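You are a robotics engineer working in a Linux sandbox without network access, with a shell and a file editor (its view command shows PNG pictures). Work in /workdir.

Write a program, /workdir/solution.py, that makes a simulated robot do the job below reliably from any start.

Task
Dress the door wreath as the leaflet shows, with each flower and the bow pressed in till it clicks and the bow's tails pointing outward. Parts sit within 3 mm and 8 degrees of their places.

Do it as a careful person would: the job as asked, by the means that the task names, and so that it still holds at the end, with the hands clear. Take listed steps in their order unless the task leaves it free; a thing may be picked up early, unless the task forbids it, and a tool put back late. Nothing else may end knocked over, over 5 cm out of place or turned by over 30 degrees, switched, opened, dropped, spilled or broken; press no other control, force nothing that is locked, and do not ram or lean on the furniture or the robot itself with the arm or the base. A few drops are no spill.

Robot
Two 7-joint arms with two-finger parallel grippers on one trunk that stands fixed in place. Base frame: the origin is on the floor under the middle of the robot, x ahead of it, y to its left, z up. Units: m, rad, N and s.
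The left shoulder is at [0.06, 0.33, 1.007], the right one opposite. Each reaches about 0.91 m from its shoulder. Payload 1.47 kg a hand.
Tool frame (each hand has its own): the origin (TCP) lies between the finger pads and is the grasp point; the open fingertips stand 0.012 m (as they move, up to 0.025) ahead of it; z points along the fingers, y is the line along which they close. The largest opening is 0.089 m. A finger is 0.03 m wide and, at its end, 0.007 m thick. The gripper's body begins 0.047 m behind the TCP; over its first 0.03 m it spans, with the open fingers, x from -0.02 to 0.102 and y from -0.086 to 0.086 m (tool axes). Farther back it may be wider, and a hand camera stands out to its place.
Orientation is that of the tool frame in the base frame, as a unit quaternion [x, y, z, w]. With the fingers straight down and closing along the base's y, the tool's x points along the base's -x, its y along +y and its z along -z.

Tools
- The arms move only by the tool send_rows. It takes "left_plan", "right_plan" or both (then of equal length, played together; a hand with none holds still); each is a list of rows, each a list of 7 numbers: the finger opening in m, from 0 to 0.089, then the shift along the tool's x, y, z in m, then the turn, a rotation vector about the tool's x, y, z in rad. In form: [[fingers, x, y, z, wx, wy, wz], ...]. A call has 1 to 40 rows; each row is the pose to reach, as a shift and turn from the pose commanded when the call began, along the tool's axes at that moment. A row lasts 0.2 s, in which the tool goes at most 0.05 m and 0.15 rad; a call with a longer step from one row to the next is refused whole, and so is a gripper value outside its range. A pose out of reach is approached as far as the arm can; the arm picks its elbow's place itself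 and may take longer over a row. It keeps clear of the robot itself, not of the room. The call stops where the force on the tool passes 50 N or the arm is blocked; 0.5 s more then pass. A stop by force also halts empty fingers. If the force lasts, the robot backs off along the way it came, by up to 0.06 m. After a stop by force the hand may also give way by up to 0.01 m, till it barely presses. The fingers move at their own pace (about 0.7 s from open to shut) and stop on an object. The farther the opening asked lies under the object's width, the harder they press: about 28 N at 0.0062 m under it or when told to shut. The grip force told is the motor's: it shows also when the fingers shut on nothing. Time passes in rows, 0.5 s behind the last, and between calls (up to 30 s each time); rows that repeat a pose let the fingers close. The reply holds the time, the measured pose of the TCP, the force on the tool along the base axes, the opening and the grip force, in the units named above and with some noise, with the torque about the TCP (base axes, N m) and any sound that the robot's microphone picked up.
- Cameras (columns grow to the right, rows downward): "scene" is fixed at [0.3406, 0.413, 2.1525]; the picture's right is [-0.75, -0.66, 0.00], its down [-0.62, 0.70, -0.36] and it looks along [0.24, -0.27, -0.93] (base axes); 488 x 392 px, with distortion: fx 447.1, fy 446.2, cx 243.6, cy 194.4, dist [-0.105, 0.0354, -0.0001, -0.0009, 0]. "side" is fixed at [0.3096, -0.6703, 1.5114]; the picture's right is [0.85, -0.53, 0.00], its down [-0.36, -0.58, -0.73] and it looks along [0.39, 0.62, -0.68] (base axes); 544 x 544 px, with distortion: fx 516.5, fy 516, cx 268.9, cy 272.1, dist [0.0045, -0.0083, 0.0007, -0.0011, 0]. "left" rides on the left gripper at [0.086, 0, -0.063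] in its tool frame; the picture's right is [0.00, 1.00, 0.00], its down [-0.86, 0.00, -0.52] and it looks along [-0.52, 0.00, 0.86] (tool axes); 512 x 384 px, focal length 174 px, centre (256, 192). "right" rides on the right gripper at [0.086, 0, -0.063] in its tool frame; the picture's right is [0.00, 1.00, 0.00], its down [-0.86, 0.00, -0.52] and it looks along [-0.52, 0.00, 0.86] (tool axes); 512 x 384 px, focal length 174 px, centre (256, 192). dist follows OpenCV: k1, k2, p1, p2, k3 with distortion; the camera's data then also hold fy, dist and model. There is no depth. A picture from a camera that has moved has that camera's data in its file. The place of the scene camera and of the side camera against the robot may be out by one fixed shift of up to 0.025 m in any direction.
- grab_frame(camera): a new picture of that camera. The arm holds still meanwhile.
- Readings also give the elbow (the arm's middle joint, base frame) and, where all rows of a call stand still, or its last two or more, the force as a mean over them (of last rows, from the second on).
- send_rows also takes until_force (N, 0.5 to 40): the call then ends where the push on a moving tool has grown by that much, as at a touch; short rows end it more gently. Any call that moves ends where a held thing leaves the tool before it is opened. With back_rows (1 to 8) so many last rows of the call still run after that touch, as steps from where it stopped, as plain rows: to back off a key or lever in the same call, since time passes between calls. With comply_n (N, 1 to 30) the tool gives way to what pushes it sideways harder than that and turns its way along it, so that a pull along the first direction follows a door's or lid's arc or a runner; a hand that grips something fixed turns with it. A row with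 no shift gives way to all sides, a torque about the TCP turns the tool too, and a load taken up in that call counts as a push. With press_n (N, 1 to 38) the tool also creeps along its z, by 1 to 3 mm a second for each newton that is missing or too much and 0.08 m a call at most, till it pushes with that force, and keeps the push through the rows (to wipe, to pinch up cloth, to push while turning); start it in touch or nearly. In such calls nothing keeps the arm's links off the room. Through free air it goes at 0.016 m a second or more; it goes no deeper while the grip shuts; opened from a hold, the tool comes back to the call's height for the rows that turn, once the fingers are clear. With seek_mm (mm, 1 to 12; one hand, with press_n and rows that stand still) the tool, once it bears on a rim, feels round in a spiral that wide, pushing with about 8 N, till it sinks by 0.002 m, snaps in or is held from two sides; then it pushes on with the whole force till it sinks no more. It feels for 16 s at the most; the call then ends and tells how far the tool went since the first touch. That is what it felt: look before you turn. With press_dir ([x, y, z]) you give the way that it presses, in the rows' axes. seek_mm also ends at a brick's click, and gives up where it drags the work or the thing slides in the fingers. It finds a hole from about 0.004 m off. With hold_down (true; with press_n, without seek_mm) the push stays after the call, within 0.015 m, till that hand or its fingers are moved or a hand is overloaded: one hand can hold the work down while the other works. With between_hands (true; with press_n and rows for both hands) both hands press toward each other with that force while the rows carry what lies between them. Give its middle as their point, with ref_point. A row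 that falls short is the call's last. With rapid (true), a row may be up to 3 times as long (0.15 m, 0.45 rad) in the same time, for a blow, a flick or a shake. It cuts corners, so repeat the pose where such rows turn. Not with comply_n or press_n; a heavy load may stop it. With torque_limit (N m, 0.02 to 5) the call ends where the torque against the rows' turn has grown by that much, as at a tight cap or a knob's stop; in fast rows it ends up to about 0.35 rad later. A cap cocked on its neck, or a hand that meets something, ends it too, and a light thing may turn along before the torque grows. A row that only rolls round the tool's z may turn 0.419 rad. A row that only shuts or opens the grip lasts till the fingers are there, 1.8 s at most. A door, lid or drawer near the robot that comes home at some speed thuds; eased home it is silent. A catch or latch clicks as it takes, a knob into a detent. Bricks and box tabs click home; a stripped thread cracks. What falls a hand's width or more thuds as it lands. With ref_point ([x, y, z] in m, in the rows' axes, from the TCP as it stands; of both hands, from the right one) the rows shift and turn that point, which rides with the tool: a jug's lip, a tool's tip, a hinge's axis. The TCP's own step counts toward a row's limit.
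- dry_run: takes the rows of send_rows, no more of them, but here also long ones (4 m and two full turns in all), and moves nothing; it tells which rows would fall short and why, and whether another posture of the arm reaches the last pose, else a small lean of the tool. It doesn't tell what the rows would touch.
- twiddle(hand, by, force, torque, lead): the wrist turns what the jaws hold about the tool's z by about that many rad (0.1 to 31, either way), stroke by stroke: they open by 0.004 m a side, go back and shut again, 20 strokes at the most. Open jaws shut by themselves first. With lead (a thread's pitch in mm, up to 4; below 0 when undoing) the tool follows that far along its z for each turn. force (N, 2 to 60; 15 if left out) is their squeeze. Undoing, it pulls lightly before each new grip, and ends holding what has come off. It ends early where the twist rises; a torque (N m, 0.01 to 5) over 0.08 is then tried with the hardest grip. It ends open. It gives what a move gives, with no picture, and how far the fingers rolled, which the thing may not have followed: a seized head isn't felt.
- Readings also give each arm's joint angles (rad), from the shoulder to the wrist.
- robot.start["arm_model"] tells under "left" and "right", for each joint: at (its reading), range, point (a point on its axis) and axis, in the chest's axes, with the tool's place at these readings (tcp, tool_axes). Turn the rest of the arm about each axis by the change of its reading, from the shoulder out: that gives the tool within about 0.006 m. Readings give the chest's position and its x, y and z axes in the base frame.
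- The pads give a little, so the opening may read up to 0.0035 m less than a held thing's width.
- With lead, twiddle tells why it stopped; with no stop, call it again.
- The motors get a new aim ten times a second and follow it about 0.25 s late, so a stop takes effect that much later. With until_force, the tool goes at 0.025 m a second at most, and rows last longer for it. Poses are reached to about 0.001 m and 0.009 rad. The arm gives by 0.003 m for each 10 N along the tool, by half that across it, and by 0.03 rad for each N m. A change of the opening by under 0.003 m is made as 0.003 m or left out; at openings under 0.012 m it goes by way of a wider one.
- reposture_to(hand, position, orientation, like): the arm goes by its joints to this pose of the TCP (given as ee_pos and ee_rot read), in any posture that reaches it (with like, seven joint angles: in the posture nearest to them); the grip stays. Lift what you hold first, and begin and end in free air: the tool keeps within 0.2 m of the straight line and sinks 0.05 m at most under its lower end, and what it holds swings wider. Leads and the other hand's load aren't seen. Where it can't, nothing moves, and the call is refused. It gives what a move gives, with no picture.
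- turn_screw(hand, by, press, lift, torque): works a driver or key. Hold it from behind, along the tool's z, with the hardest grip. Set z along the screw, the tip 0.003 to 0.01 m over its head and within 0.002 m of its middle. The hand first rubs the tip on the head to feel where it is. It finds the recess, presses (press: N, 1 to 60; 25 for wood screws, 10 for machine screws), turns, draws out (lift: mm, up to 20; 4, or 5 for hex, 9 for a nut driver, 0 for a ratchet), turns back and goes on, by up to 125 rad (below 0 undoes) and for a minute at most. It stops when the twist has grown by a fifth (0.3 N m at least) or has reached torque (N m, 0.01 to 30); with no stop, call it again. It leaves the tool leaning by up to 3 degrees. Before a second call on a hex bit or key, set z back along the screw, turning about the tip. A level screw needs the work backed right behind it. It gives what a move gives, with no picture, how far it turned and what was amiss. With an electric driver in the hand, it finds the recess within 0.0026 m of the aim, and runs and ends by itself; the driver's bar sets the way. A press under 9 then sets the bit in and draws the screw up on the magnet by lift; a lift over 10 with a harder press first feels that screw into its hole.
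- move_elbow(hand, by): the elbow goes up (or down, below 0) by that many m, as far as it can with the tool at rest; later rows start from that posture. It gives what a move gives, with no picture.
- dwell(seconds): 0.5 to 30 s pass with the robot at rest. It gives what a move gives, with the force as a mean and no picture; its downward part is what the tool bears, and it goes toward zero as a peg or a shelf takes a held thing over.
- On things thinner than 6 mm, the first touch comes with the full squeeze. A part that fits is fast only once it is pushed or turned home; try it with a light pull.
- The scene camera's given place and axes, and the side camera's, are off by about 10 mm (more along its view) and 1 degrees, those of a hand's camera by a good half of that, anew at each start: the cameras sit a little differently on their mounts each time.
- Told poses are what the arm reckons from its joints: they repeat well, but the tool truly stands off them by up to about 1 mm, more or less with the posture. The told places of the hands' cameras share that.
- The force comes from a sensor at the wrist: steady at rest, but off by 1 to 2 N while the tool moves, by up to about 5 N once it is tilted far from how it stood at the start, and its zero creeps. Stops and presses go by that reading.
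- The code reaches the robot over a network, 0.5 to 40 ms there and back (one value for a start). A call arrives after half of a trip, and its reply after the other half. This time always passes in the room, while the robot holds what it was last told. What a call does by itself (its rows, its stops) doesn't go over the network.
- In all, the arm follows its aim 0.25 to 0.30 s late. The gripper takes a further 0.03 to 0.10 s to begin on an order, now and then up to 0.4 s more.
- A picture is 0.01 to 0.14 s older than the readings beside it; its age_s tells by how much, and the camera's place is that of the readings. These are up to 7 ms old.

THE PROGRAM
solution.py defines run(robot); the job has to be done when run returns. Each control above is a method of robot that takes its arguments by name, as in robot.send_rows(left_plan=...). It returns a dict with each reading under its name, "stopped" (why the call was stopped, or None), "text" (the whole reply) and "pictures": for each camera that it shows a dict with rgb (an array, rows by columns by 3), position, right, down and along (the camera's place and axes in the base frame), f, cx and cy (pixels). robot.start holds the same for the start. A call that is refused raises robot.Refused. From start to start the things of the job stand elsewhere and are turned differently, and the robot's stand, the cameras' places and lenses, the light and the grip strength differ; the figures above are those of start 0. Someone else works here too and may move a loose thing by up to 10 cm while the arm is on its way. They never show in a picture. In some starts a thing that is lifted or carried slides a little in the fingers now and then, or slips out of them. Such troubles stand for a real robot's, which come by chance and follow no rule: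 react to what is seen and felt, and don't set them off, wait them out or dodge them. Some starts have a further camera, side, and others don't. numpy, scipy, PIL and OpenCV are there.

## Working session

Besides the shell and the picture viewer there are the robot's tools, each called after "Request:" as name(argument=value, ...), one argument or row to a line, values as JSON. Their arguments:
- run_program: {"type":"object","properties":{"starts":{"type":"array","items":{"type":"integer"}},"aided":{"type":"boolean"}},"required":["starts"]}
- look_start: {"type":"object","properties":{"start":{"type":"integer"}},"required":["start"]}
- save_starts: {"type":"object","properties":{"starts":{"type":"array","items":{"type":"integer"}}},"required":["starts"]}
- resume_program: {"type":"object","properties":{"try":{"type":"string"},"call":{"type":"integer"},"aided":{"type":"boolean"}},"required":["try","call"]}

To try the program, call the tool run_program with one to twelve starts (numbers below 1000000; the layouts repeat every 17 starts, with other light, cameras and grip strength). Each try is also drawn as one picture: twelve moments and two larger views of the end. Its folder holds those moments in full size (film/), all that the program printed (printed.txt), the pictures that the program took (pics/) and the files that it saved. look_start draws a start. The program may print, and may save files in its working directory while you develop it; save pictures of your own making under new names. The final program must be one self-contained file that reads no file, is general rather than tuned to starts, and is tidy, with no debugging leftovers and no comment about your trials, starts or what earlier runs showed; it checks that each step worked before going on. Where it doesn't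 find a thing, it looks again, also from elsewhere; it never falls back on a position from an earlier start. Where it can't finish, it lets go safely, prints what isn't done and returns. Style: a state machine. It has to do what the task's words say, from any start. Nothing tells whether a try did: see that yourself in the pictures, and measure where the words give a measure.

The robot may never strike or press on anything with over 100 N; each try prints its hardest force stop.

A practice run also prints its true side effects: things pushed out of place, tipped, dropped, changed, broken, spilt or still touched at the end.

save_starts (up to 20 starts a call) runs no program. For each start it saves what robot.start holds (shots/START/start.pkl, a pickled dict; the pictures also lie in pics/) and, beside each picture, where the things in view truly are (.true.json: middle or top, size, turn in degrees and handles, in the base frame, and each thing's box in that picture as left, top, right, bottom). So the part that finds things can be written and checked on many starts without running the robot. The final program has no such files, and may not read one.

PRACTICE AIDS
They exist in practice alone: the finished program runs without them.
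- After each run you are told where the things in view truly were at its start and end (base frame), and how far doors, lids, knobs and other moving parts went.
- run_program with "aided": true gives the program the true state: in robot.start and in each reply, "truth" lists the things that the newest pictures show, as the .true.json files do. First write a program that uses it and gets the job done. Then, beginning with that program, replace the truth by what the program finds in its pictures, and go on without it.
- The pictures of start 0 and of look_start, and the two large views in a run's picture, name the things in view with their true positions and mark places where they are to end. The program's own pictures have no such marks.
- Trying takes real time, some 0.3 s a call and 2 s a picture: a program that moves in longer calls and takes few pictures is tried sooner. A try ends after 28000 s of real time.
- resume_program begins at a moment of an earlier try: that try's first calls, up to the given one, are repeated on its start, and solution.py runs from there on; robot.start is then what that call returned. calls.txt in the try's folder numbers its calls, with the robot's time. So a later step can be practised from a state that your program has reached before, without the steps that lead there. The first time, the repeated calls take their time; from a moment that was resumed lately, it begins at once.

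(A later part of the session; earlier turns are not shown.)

View /workdir/v/a.png

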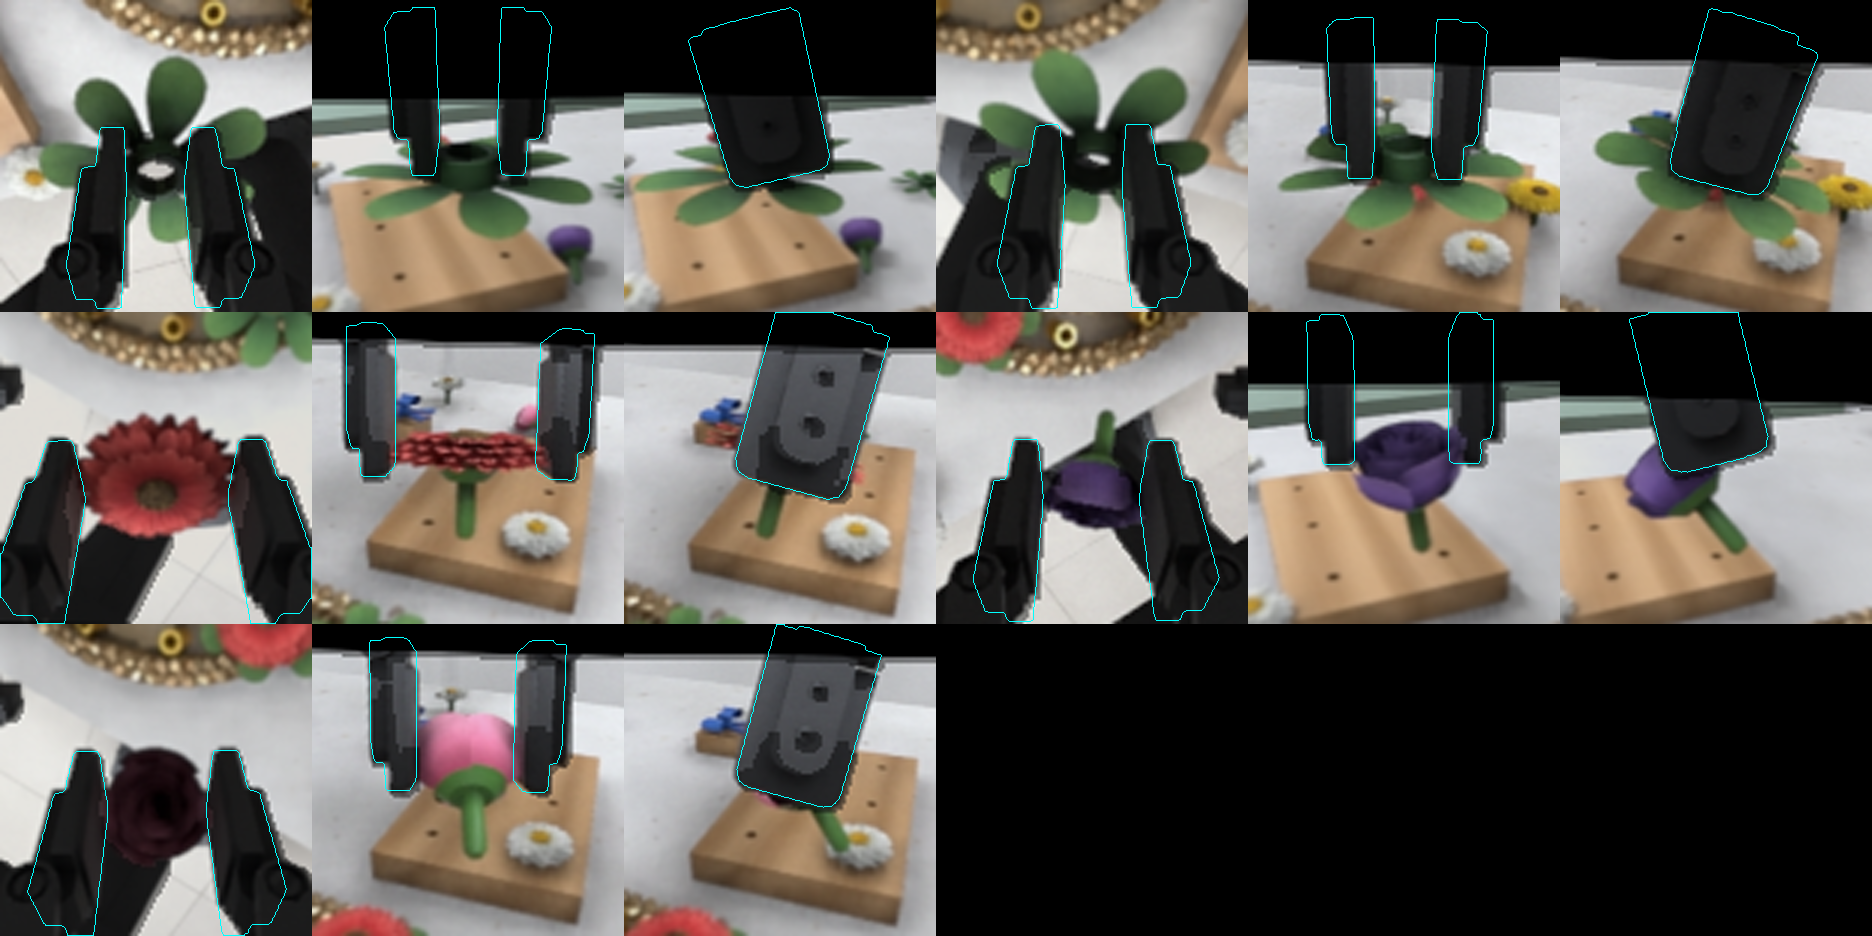

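```bash
cd /workdir && wc -l sol/*.py dev/*.py && cat sol/00_head.py sol/10_geometry.py sol/20_arm.py
```

```text
    22 sol/00_head.py
    68 sol/10_geometry.py
   197 sol/20_arm.py
   102 sol/30_view.py
   120 sol/40_wreath.py
    99 sol/50_parts.py
   169 sol/60_fit.py
   204 sol/70_plan.py
   421 sol/80_job.py
    72 dev/base.py
    20 dev/brief.py
    46 dev/cal0.py
    11 dev/dist.py
    13 dev/e1.py
    34 dev/e2.py
    31 dev/e3.py
    47 dev/e4.py
    26 dev/e5.py
    47 dev/e6.py
    38 dev/fing.py
    33 dev/geo.py
    14 dev/kin.py
    12 dev/kin0.py
    14 dev/ld.py
    55 dev/off.py
    19 dev/t_cal.py
    18 dev/t_cal2.py
    18 dev/t_cal3.py
    20 dev/t_fit.py
    40 dev/t_plan.py
    54 dev/t_shape.py
     8 dev/t_show.py
    46 dev/tail_collect.py
    81 dev/tail_log.py
     6 dev/v1.py
    11 dev/v2.py
    16 dev/v3.py
    14 dev/v4.py
     3 dev/v5.py
    15 dev/v6.py
    18 dev/v7.py
  2302 total
"""Dress the door wreath as the leaflet shows.

Both hand cameras are first calibrated on the wreath's sockets.  Each part is then found,
picked, measured in the fingers by the other hand's camera, set on its socket, pressed home
and checked.  Poses are 4 x 4 matrices in the base frame; units are m, rad and N.
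"""
from dataclasses import dataclass, field
from enum import Enum, auto
from itertools import product

import cv2
import numpy as np
from scipy.optimize import least_squares
from scipy.spatial.transform import Rotation

rad = np.radians
UP = np.array([0.0, 0.0, 1.0])


class Trouble(Exception):
    """A step did not work out."""


# ---------------------------------------------------------------------------- geometry

def turn(vector):
    return Rotation.from_rotvec(vector).as_matrix()


def turn_vector(matrix):
    return Rotation.from_matrix(matrix).as_rotvec()


def pose(position=(0, 0, 0), rotation=np.eye(3)):
    result = np.eye(4)
    result[:3, :3], result[:3, 3] = rotation, position
    return result


def moved(frame, shift):
    return pose(frame[:3, 3] + shift, frame[:3, :3])


def carry(frame, points):
    return np.asarray(points) @ frame[:3, :3].T + frame[:3, 3]


def unit(vector):
    return vector / np.linalg.norm(vector, axis=-1, keepdims=True)


def heading(angle):
    return np.stack([np.cos(angle), np.sin(angle), np.zeros_like(angle)], -1)


def bearing(vector):
    return np.arctan2(vector[..., 1], vector[..., 0])


def apart(one, other):
    """The level distance between two points."""
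    return np.linalg.norm((one - other)[:2])


def wrapped(angle):
    return (angle + np.pi) % (2 * np.pi) - np.pi


def swing(start, end):
    """The shortest turn, as a vector, that takes one direction to another."""
    axis = np.cross(start, end)
    size = np.linalg.norm(axis)
    return axis / size * np.arctan2(size, start @ end) if size > 1e-9 else np.zeros(3)


def tilt(frame):
    return np.arccos(np.clip(frame[2, 2], -1, 1))


def attitude(twist, pitch=0.0, roll=0.0):
    """Tool axes: fingers down with the camera toward `twist`, then pitched camera-up."""
    return turn(UP * twist) @ np.diag([1.0, -1.0, -1.0]) @ turn([roll, pitch, 0.0])


def attitude_angles(rotation):
    """The inverse of `attitude`."""
    level = turn(swing(rotation[:, 2], -UP)) @ rotation
    roll, pitch, _ = turn_vector(level.T @ rotation)
    return np.array([bearing(level[:, 0]), pitch, roll])


# ---------------------------------------------------------------------------- arms

OPEN = 0.089
CAMERA_MOUNT = pose([0.086, 0.0, -0.063], turn([0, -rad(31.1), 0]) @ turn([0, 0, rad(90)]))
CAMERA_AIM = unit(np.array([-0.4, 0.0, 0.92]))      # a line of sight that the fingers leave free
ARM_LENGTH, WRIST_TO_TCP, WRIST_OFFSET = 0.6488, 0.2468, 0.076
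TWIST_RANGE = rad(145)
TRAVEL_HEIGHT, SWING_HEIGHT = 0.875, 0.95
EASY_POSTURE = np.array([-2.0, 0.8, 2.0, 2.5, -0.8, 0.9, 0.4])      # elbow up and out


def fingertip(gap):
    """How far the fingertips stand ahead of the TCP at this opening."""
    return np.interp(gap, [0, 0.02, 0.035, 0.045, 0.055, 0.07, OPEN],
                     [0.0244, 0.0252, 0.0245, 0.0234, 0.022, 0.0187, 0.0121])


class Link:
    """The connection to the robot, with its newest readings."""

    def __init__(self, robot):
        self.robot, self.reading = robot, robot.start
        self.clicks = 0

    def send(self, **order):
        try:
            self.reading = self.robot.send_rows(**order)
        except self.robot.Refused as refusal:
            raise Trouble(f"a move was refused: {refusal}")
        self.clicks += "snap" in self.reading["text"]
        return self.reading


class Arm:
    def __init__(self, link, side):
        self.link, self.side = link, side
        self.sign = 1 if side == "left" else -1
        self.shoulder = np.array([0.06, 0.33 * self.sign, 1.007])
        self.asked_gap = OPEN
        self.mount = CAMERA_MOUNT
        self.told_offset = np.zeros(3)      # from the tool's place as pictures tell it to its readings
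        model = link.robot.start["arm_model"][side]
        self.roll_sign = np.sign(-np.dot(model["axis"][6], model["tool_axes"][2]))

    def read(self, name):
        return self.link.reading[f"{self.side}_{name}"]

    @property
    def pose(self):
        return pose(self.read("ee_pos"), Rotation.from_quat(self.read("ee_rot")).as_matrix())

    @property
    def gap(self):
        return self.read("finger_gap")

    @property
    def grip_force(self):
        return self.read("grasp_force")

    def azimuth(self, point):
        return bearing(point - self.shoulder)

    def slack(self, position, direction):
        """Spare reach with the TCP at `position` and the fingers along `direction`."""
        span = position - WRIST_TO_TCP * direction - self.shoulder
        along = np.sum(span * direction, -1)
        across = np.linalg.norm(span - along[..., None] * direction, axis=-1)
        return ARM_LENGTH - np.hypot(along, across - WRIST_OFFSET)

    def coordinates(self, frame, wrist_roll=0.0):
        """Position, twist, pitch and roll; the twist lies on the turn that the wrist allows."""
        angles = attitude_angles(frame[:3, :3])
        middle = self.azimuth(frame[:3, 3]) + wrist_roll
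        angles[0] = middle + wrapped(angles[0] - middle)
        return np.r_[frame[:3, 3], angles]

    def path(self, stops, step):
        """Poses, one for each row, from the present pose through the stops."""
        here = self.coordinates(self.pose, self.roll_sign * self.read("joint angles")[6])
        poses = []
        for stop in stops:
            there = self.coordinates(stop)
            change = there - here
            rows = max(np.linalg.norm(change[:3]) / step, np.linalg.norm(change[3:]) / 0.13)
            if rows < 0.03 and stop is not stops[-1]:
                continue
            for share in np.linspace(0, 1, int(rows) + 2)[1:]:
                point = here + share * change
                poses.append(pose(point[:3], attitude(*point[3:])))
            here = there
        return poses

    def rows(self, poses):
        steps = np.linalg.inv(self.pose) @ np.array(poses)
        return [[self.asked_gap, *s[:3, 3].tolist(), *turn_vector(s[:3, :3]).tolist()] for s in steps]

    def send(self, rows, **options):
        return self.link.send(**{f"{self.side}_plan": rows}, **options)

    def can_follow(self, *stops):
        poses = self.path(stops, 0.1)
        kept = np.unique(np.linspace(0, len(poses) - 1, 40).round().astype(int))
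        try:
            reply = self.link.robot.dry_run(**{f"{self.side}_plan": self.rows([poses[k] for k in kept])})
        except self.link.robot.Refused:
            return False
        return "every row is in reach" in reply["text"]

    def miss(self, goal):
        """How far the tool is from a pose, with turns counted at a lever of 0.05 m."""
        error = np.linalg.inv(goal) @ self.pose
        return np.linalg.norm(np.r_[error[:3, 3], 0.05 * turn_vector(error[:3, :3])])

    def move(self, *stops, step=0.04, within=0.003):
        """Go through free air; a stop on the way or a missed goal is a trouble."""
        for _ in range(3):
            poses = self.path(stops, step) + [stops[-1]] * 2
            for first in range(0, len(poses), 20):
                reply = self.send(self.rows(poses[first:first + 20]))
                if reply["stopped"]:
                    raise Trouble(reply["stopped"])
            stops = stops[-1:]
            if self.miss(stops[0]) < within:
                return
        if self.miss(stops[0]) > max(within, 0.0015):
            raise Trouble(f"the {self.side} arm fell short")

    def reposture(self, goal, like=EASY_POSTURE):
        """Go to a pose by the joints, in the posture nearest to `like`; tell whether it went."""
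        try:
            self.link.reading = self.link.robot.reposture_to(
                hand=self.side, position=goal[:3, 3].tolist(), like=list(like),
                orientation=Rotation.from_matrix(goal[:3, :3]).as_quat().tolist())
        except self.link.robot.Refused:
            return False
        return self.miss(goal) < 0.01

    def feel(self, goal, force=2.0, step=0.004):
        """Go straight to a pose until something is touched; tell whether it was."""
        poses = self.path([goal], step)
        return bool(self.send(self.rows(poses[:40]), until_force=force)["stopped"])

    def set_gap(self, gap):
        self.asked_gap = float(np.clip(gap, 0, OPEN))
        return self.send([[self.asked_gap, 0, 0, 0, 0, 0, 0]] * 3)

    def grip(self, hold):
        """Close in small steps, so as not to crush the part; tell whether it is held."""
        for under in np.arange(-0.003, 0.011, 0.0031):
            self.set_gap(hold.width - under)
            if self.grip_force > hold.force:
                return under > -0.002
        return False

    def holds(self):
        return self.grip_force > 1.5 and self.asked_gap > 0

    def within_reach(self, frame, spare=0.012):
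        """The pose, drawn toward the shoulder as far as needed."""
        while self.slack(frame[:3, 3], frame[:3, 2]) < spare:
            frame = moved(frame, -0.005 * heading(self.azimuth(frame[:3, 3])))
        return frame

    def raised(self, frame, height, spare=0.004):
        return self.within_reach(moved(frame, UP * max(0.0, height - frame[2, 3])), spare)

    def get_to(self, goal, *ahead, within=0.003):
        """Go to a pose over the things on the table, in a posture that also reaches `ahead`.

        Tells whether the arm found a way.
        """
        stops = [self.raised(self.pose, TRAVEL_HEIGHT), self.raised(goal, TRAVEL_HEIGHT), goal]
        if not self.can_follow(*stops, *ahead):
            backed = moved(self.pose, -0.04 * heading(self.azimuth(self.pose[:3, 3])))
            self.move(self.raised(backed, SWING_HEIGHT, 0.04), within=0.03)
            if not (self.reposture(self.raised(goal, SWING_HEIGHT, 0.02))
                    and self.can_follow(*stops[1:], *ahead)):
                return False
            stops = stops[1:]
        self.move(*stops, within=within)
        return True

    def travel(self, goal, within=0.003):
        if not self.get_to(goal, within=within):
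            raise Trouble(f"the {self.side} arm cannot reach there")

    def viewpoint(self, target, distance, rotation, floor):
        """A pose no lower than `floor` from which the hand camera sees the target."""
        position = target - rotation @ (distance * CAMERA_AIM + CAMERA_MOUNT[:3, 3])
        position[2] = max(position[2], floor)
        return self.within_reach(pose(position, rotation))

    def look(self):
        picture = self.link.robot.grab_frame(camera=self.side)["pictures"][self.side]
        return View(picture, self)
```

```bash
cd /workdir && cat sol/30_view.py sol/40_wreath.py sol/50_parts.py
```

```text
# ---------------------------------------------------------------------------- pictures

# Hue range in degrees, and the saturations between which a pixel fades into the colour.
COLOURS = {
    "green": (72, 150, 0.12, 0.34),
    "red": (-8, 15, 0.12, 0.52),
    "pink": (-48, -3, 0.10, 0.32),
    "purple": (240, 310, 0.10, 0.32),
    "blue": (203, 238, 0.16, 0.52),
    "yellow": (39, 70, 0.18, 0.66),
    "amber": (36, 56, 0.25, 0.66),
    "brown": (20, 41, 0.14, 0.28),
    "wood": (21, 39, 0.16, 0.38),
    "loop": (-25, 10, 0.06, 0.24),
}


def ramp(value, low, high):
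    return np.clip((value - low) / (high - low), 0, 1)


def shade(rgb, colour):
    """How much, from 0 to 1, each pixel has of a colour."""
    hue, saturation, value = cv2.split(cv2.cvtColor(rgb, cv2.COLOR_RGB2HSV))
    if colour == "white":
        return ramp(saturation, 0.35, 0.15) * ramp(value, 0.15, 0.3)
    first, last, faint, full = COLOURS[colour]
    off = np.abs((hue - (first + last) / 2 + 180) % 360 - 180) - (last - first) / 2
    return ramp(off, 3, -3) * ramp(saturation, faint, full) * ramp(saturation * value, 0.02, 0.05)


def blackness(rgb):
    """1 where a picture shows the black fingers, or nothing."""
    brightest = rgb.max(-1)
    return ((brightest < 0.33) & (np.ptp(rgb, axis=-1) < 0.02 + 0.1 * brightest)).astype(np.float32)


def disc(radius):
    return cv2.getStructuringElement(cv2.MORPH_ELLIPSE, (2 * radius + 1,) * 2)


class Chart:
    """A level grid of points round a centre, for looking at a plane from straight above."""

    def __init__(self, centre, half, cell):
        self.centre, self.cell = np.array(centre, float), cell
        self.half = np.round(np.broadcast_to(half, 2) / cell).astype(int)
        self.points = self.point(np.moveaxis(np.indices(2 * self.half + 1), 0, -1))

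    def point(self, index):
        level = (np.asarray(index) - self.half) * self.cell
        return self.centre + np.concatenate([level, np.zeros_like(level[..., :1])], -1)

    def index(self, points):
        return (points[..., :2] - self.centre[:2]) / self.cell + self.half

    def lookup(self, image, points):
        index = np.clip(np.round(self.index(points)).astype(int), 0, 2 * self.half)
        return image[index[..., 0], index[..., 1]]

    def rings(self, image, *bands):
        """For each cell, the weighted sum of the image's means over bands (inner, outer, weight)."""
        size = int(max(outer for _, outer, _ in bands) / self.cell) + 2
        radius = np.hypot(*np.mgrid[-size:size + 1, -size:size + 1]) * self.cell
        kernel = 0
        for inner, outer, weight in bands:
            band = ramp(np.minimum(radius - inner if inner else 1, outer - radius), -self.cell, self.cell)
            kernel = kernel + weight * band / band.sum()
        return cv2.filter2D(image, -1, kernel.astype(np.float32))


class View:
    """A picture from a hand camera, white-balanced, with the pose that it was taken from."""
    HAND_ROW = 325          # from here down the picture shows only the hand

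    def __init__(self, picture, arm):
        told = pose(picture["position"], np.array([picture[k] for k in ("right", "down", "along")]).T)
        self.arm, self.told = arm, told @ np.linalg.inv(CAMERA_MOUNT)
        self.focal, self.middle = picture["f"], np.array([picture["cx"], picture["cy"]], float)
        rgb = cv2.GaussianBlur(picture["rgb"].astype(np.float32), (0, 0), 0.5)
        sample = rgb[:250:3, ::3].reshape(-1, 3)
        bright = sample[sample.min(1) >= np.percentile(sample.min(1), 60)]
        self.rgb = rgb / np.maximum(np.median(bright, axis=0), 1)

    @property
    def tool(self):
        return moved(self.told, self.arm.told_offset)

    @property
    def camera(self):
        return self.tool @ self.arm.mount

    def project(self, points, camera=None):
        local = carry(np.linalg.inv(self.camera if camera is None else camera), points)
        return local[..., :2] / np.maximum(local[..., 2:], 1e-3) * self.focal + self.middle

    def sample(self, points):
        """The picture's colours at a grid of points; black where it does not show them."""
        pixels = self.project(points).astype(np.float32)
        return cv2.remap(self.rgb[:self.HAND_ROW], pixels[..., 0], pixels[..., 1], cv2.INTER_LINEAR)


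# ---------------------------------------------------------------------------- the wreath

SOCKETS = 13                        # counted anticlockwise from the hanging loop
COLLARED = (1, 4, 8, 11)            # these stand higher than the others
SOCKET_STEP = 2 * np.pi / SOCKETS
SOCKET_RISE, COLLAR_RISE = 0.028, 0.004
NOMINAL_TABLE = 0.74


@dataclass
class Wreath:
    """The wreath as one arm sees it.  It can turn round its fixed middle."""
    centre: np.ndarray              # at the height of the socket tops
    angle: float                    # toward the hanging loop
    radius: float = 0.12

    @property
    def table(self):
        return self.centre[2] - SOCKET_RISE

    def outward(self, socket):
        return self.angle + (np.asarray(socket) + 0.5) * SOCKET_STEP

    def top(self, socket):
        rise = COLLAR_RISE * np.isin(socket, COLLARED)
        return self.centre + self.radius * heading(self.outward(socket)) + np.multiply.outer(rise, UP)


def loop_angle(view, centre):
    """The direction of the hanging loop from the wreath's middle, or None."""
    chart = Chart(centre - 0.012 * UP, 0.21, 0.0015)
    match = chart.rings(shade(view.sample(chart.points), "loop"),
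                        (0.008, 0.016, 1.0), (0, 0.005, -1.0), (0.020, 0.027, -1.5))
    angles = rad(np.arange(0.0, 360.0))
    scores = np.max([chart.lookup(match, chart.centre + r * heading(angles))
                     for r in np.arange(0.150, 0.170, 0.002)], axis=0)
    return wrapped(angles[scores.argmax()]) if scores.max() > 0.1 else None


def find_wreath(view):
    """The wreath's rough place from one picture, or None."""
    chart = Chart([0.72, 0.0, NOMINAL_TABLE + 0.02], (0.4, 0.6), 0.003)
    match = chart.rings(shade(view.sample(chart.points), "brown"),
                        (0.098, 0.138, 1.0), (0, 0.07, -1.0), (0.158, 0.17, -0.5))
    if match.max() < 0.5:
        return None
    centre = chart.point(np.unravel_index(match.argmax(), match.shape))
    centre[2] = NOMINAL_TABLE + SOCKET_RISE
    angle = loop_angle(view, centre)
    return None if angle is None else Wreath(centre, angle)


def socket_match(view, chart):
    """How much each cell looks like the middle of a socket's brass rim."""
    rgb = view.sample(chart.points)
    brass = 0.5 * (rgb[..., 0] + rgb[..., 1]) - 0.7 * rgb[..., 2]
    return chart.rings(brass, (0.0037, 0.0064, 1.0), (0, 0.0034, -0.6), (0.0068, 0.0082, -0.4))


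def sight_socket(view, guess, reach):
    """The top of a socket within `reach` of a guess at its height, or None."""
    chart = Chart(guess, reach + 0.009, 0.0004)
    pixel = view.project(guess)
    if np.any(np.abs(pixel - view.middle) > view.middle - 12):
        return None
    match = socket_match(view, chart)
    match[np.linalg.norm(chart.points - guess, axis=-1) > reach + 0.001] = 0
    i, j = np.unravel_index(match.argmax(), match.shape)
    if match[i, j] < 0.09 or np.linalg.norm(chart.points[i, j] - guess) > reach:
        return None
    peak = [(a - c) / (2 * (a - 2 * b + c)) for a, b, c in (match[i - 1:i + 2, j], match[i, j - 1:j + 2])]
    return chart.point(np.array([i, j]) + peak)


def align_sockets(view, wreath, sockets, shift, spin, stretch):
    """The wreath, shifted, turned and scaled within these bounds to lie on the sockets seen."""
    chart = Chart(wreath.centre + 0.001 * UP, 0.16, 0.0006)
    match = cv2.GaussianBlur(cv2.dilate(np.clip(socket_match(view, chart), 0, 0.25), np.ones((3, 3))), (0, 0), 1.5)
    steps = np.arange(-shift, shift + 1e-6, 0.0015)
    shifts = np.array([(x, y, 0) for x in steps for y in steps])
    best = (-1, wreath)
    for change, scale in product(np.arange(-spin, spin + 1e-6, 0.01), np.arange(-stretch, stretch + 1e-6, 0.01)):
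        trial = Wreath(wreath.centre, wreath.angle + change, wreath.radius * (1 + scale))
        scores = chart.lookup(match, trial.top(sockets) + shifts[:, None]).sum(1)
        if scores.max() > best[0]:
            best = (scores.max(), Wreath(wreath.centre + shifts[scores.argmax()], trial.angle, trial.radius))
    return best[1]


def calibrate(arm, views, wreath):
    """Fit the camera's mount and the wreath's place to the sockets in several pictures."""
    def unpack(x):
        return CAMERA_MOUNT @ pose(x[:3], turn(x[3:6])), Wreath(x[6:9], x[9], x[10])

    def errors(x):
        mount, trial = unpack(x)
        expected = np.array([view.project(trial.top(every), view.tool @ mount) for view in views])
        return np.r_[(expected - pixels)[seen].ravel(), x[:3] / 0.04, x[3:6] / 0.05, (x[10] - 0.12) / 0.0005]

    every = np.arange(SOCKETS)
    arm.mount = CAMERA_MOUNT
    x = np.r_[np.zeros(6), wreath.centre, wreath.angle, wreath.radius]
    guesses = [align_sockets(view, wreath, every, 0.027, 0.1, 0.08) for view in views]
    for reach in (0.004, 0.003, 0.002):
        pixels = np.full((len(views), SOCKETS, 2), np.nan)
        for n, k in product(range(len(views)), every):
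            top = sight_socket(views[n], guesses[n].top(k), reach)
            if top is not None:
                pixels[n, k] = views[n].project(top)
        seen = np.isfinite(pixels[..., 0])
        if seen.mean() < 0.4:
            return None
        fit = least_squares(errors, x, loss="cauchy" if reach < 0.004 else "soft_l1", f_scale=0.4, x_scale=0.001)
        x = fit.x
        arm.mount, wreath = unpack(x)
        guesses = [wreath] * len(views)
    misses = np.hypot(*fit.fun[:2 * seen.sum()].reshape(-1, 2).T)
    return wreath if np.sum(misses < 0.7) > 0.4 * seen.size else None


# ---------------------------------------------------------------------------- the parts

@dataclass(eq=False)
class Hold:
    """A way to pinch a part."""
    height: float                   # of the pinch, on the stem's line
    width: float
    across: np.ndarray = None       # the line that the fingers close along; None: any, square to the stem
    floor: float = None             # the fingertips stay above this height of the part
    depth: float = 0.007            # how far the fingertips best reach past the pinch
    skew: float = rad(12)           # how far the fingers may close off that line
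    force: float = 4.5              # the fingers stop closing once they press harder than this


@dataclass(eq=False)
class Kind:
    """A kind of part.  Its frame has the origin at the foot and z up the stem."""
    name: str
    colours: tuple                  # the first is the colour that it is found by
    pieces: list                    # convex pieces: (points, index of the colour or None)
    head: np.ndarray                # the middle of the first colour
    patch: float                    # the radius that this colour covers
    radius: float
    height: float
    holds: list
    lean: float = 0.0               # its tilt when it lies on its side
    round: bool = True              # whether it looks the same when turned about its stem
    seat: float = 0.020             # how far its foot ends below the top of the socket

    @property
    def points(self):
        return np.concatenate([points for points, _ in self.pieces])


def lathe(*profile):
    """Points on rings, given as (radius, height) in mm."""
    circle = heading(np.arange(20) * np.pi / 10)
    return 0.001 * np.concatenate([r * circle + h * UP for r, h in profile])


def mirrored(points):
    """A piece given in mm, and its mirror image across the part's x axis."""
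    return [0.001 * np.array(points) * [1, side, 1] for side in (1, -1)]


STEM, CALYX = lathe((2.2, 0), (2.8, 1), (2.8, 20)), lathe((6, 20), (10.5, 25))


def gerbera(colour):
    petals, core = lathe((11, 25), (26.4, 27.2), (26.4, 28.7), (18, 32)), lathe((6.4, 33.3), (4, 35.3))
    return Kind(f"{colour} gerbera", (colour, "green"), [(STEM, 1), (CALYX, 1), (petals, 0), (core, None)],
                0.029 * UP, 0.025, 0.027, 0.036, [Hold(0.0275, 0.0515)], rad(47))


def rose(colour):
    petals = lathe((9, 24), (14.9, 28.2), (16.2, 33.6), (16.2, 38.9), (13.9, 42.8))
    return Kind(f"{colour} rose", (colour, "green"), [(STEM, 1), (lathe((4.5, 20), (8, 24)), 1), (petals, 0)],
                0.034 * UP, 0.016, 0.018, 0.044, [Hold(0.034, 0.0352, depth=0.009, skew=rad(35))], rad(63))


def daisy():
    petals, core = lathe((11, 25), (21.5, 26.8), (21.5, 28.3), (15, 31)), lathe((6.6, 33.1), (4, 35.5))
    return Kind("daisy", ("amber", "green"), [(STEM, 1), (CALYX, 1), (petals, None), (core, 0)],
                0.034 * UP, 0.0063, 0.023, 0.036, [Hold(0.0275, 0.0433)], rad(53))


def collar():
    leaf = np.concatenate(mirrored([(10, 2.8, 1.7), (22, 7.6, 3), (31, 8.5, 3), (36, 7.1, 2.5), (39.1, 2, 2.5)]))
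    pieces = [(leaf @ turn(UP * k * 2 * np.pi / 7).T, 0) for k in range(7)]
    pieces += [(lathe((9.6, 0), (9.6, 10)), 0), (lathe((6.6, 7.1)), None)]
    return Kind("collar", ("green",), pieces, 0.003 * UP, 0.033, 0.039, 0.010,
                [Hold(0.0085, 0.0215, floor=0.0036, depth=0.004, skew=rad(6), force=15)], round=False, seat=0.011)


def bow():
    """The tails point along its x axis."""
    loop = [(x * side, y, z) for side in (1, -1)
            for x, y, z in [(4.3, 6, 26), (4.3, 6, 33), (9, 22, 24.8), (9, 22, 38.5), (12.1, 29.5, 31)]]
    tail = [(5, 0, 24.9), (5, 7.7, 24.9), (31.8, 12.7, 24.2)]
    blue = mirrored(loop) + mirrored(tail + [(37.4, 7.2, 24.2)]) + mirrored(tail + [(32.6, 20.3, 24.2)])
    blue.append(0.001 * np.array(list(product((-6.3, 6.3), (-6, 6), (23, 36.6)))))
    holds = [Hold(0.031, 0.0595, np.array([0.0, 1, 0]), skew=rad(15)),
             Hold(0.032, 0.015, np.array([1.0, 0, 0]), floor=0.027, depth=0.004, skew=rad(15))]
    return Kind("bow", ("blue", "green"), [(points, 0) for points in blue] + [(STEM, 1)],
                np.array([0.005, 0, 0.029]), 0.03, 0.036, 0.038, holds, rad(33), round=False)


COLLAR, DAISY, BOW = collar(), daisy(), bow()
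YELLOW, RED, PINK, PURPLE = gerbera("yellow"), gerbera("red"), rose("pink"), rose("purple")
KINDS = (COLLAR, YELLOW, RED, PINK, PURPLE, DAISY, BOW)

# The leaflet, step by step: what goes on which socket.
LEAFLET = [(COLLAR, 1), (COLLAR, 4), (COLLAR, 11), (COLLAR, 8),
           (YELLOW, 11), (RED, 8), (YELLOW, 1), (RED, 4),
           (PINK, 2), (PURPLE, 5), (PINK, 10), (PURPLE, 7),
           (DAISY, 12), (DAISY, 9), (DAISY, 0), (DAISY, 3),
           (BOW, 6)]
```

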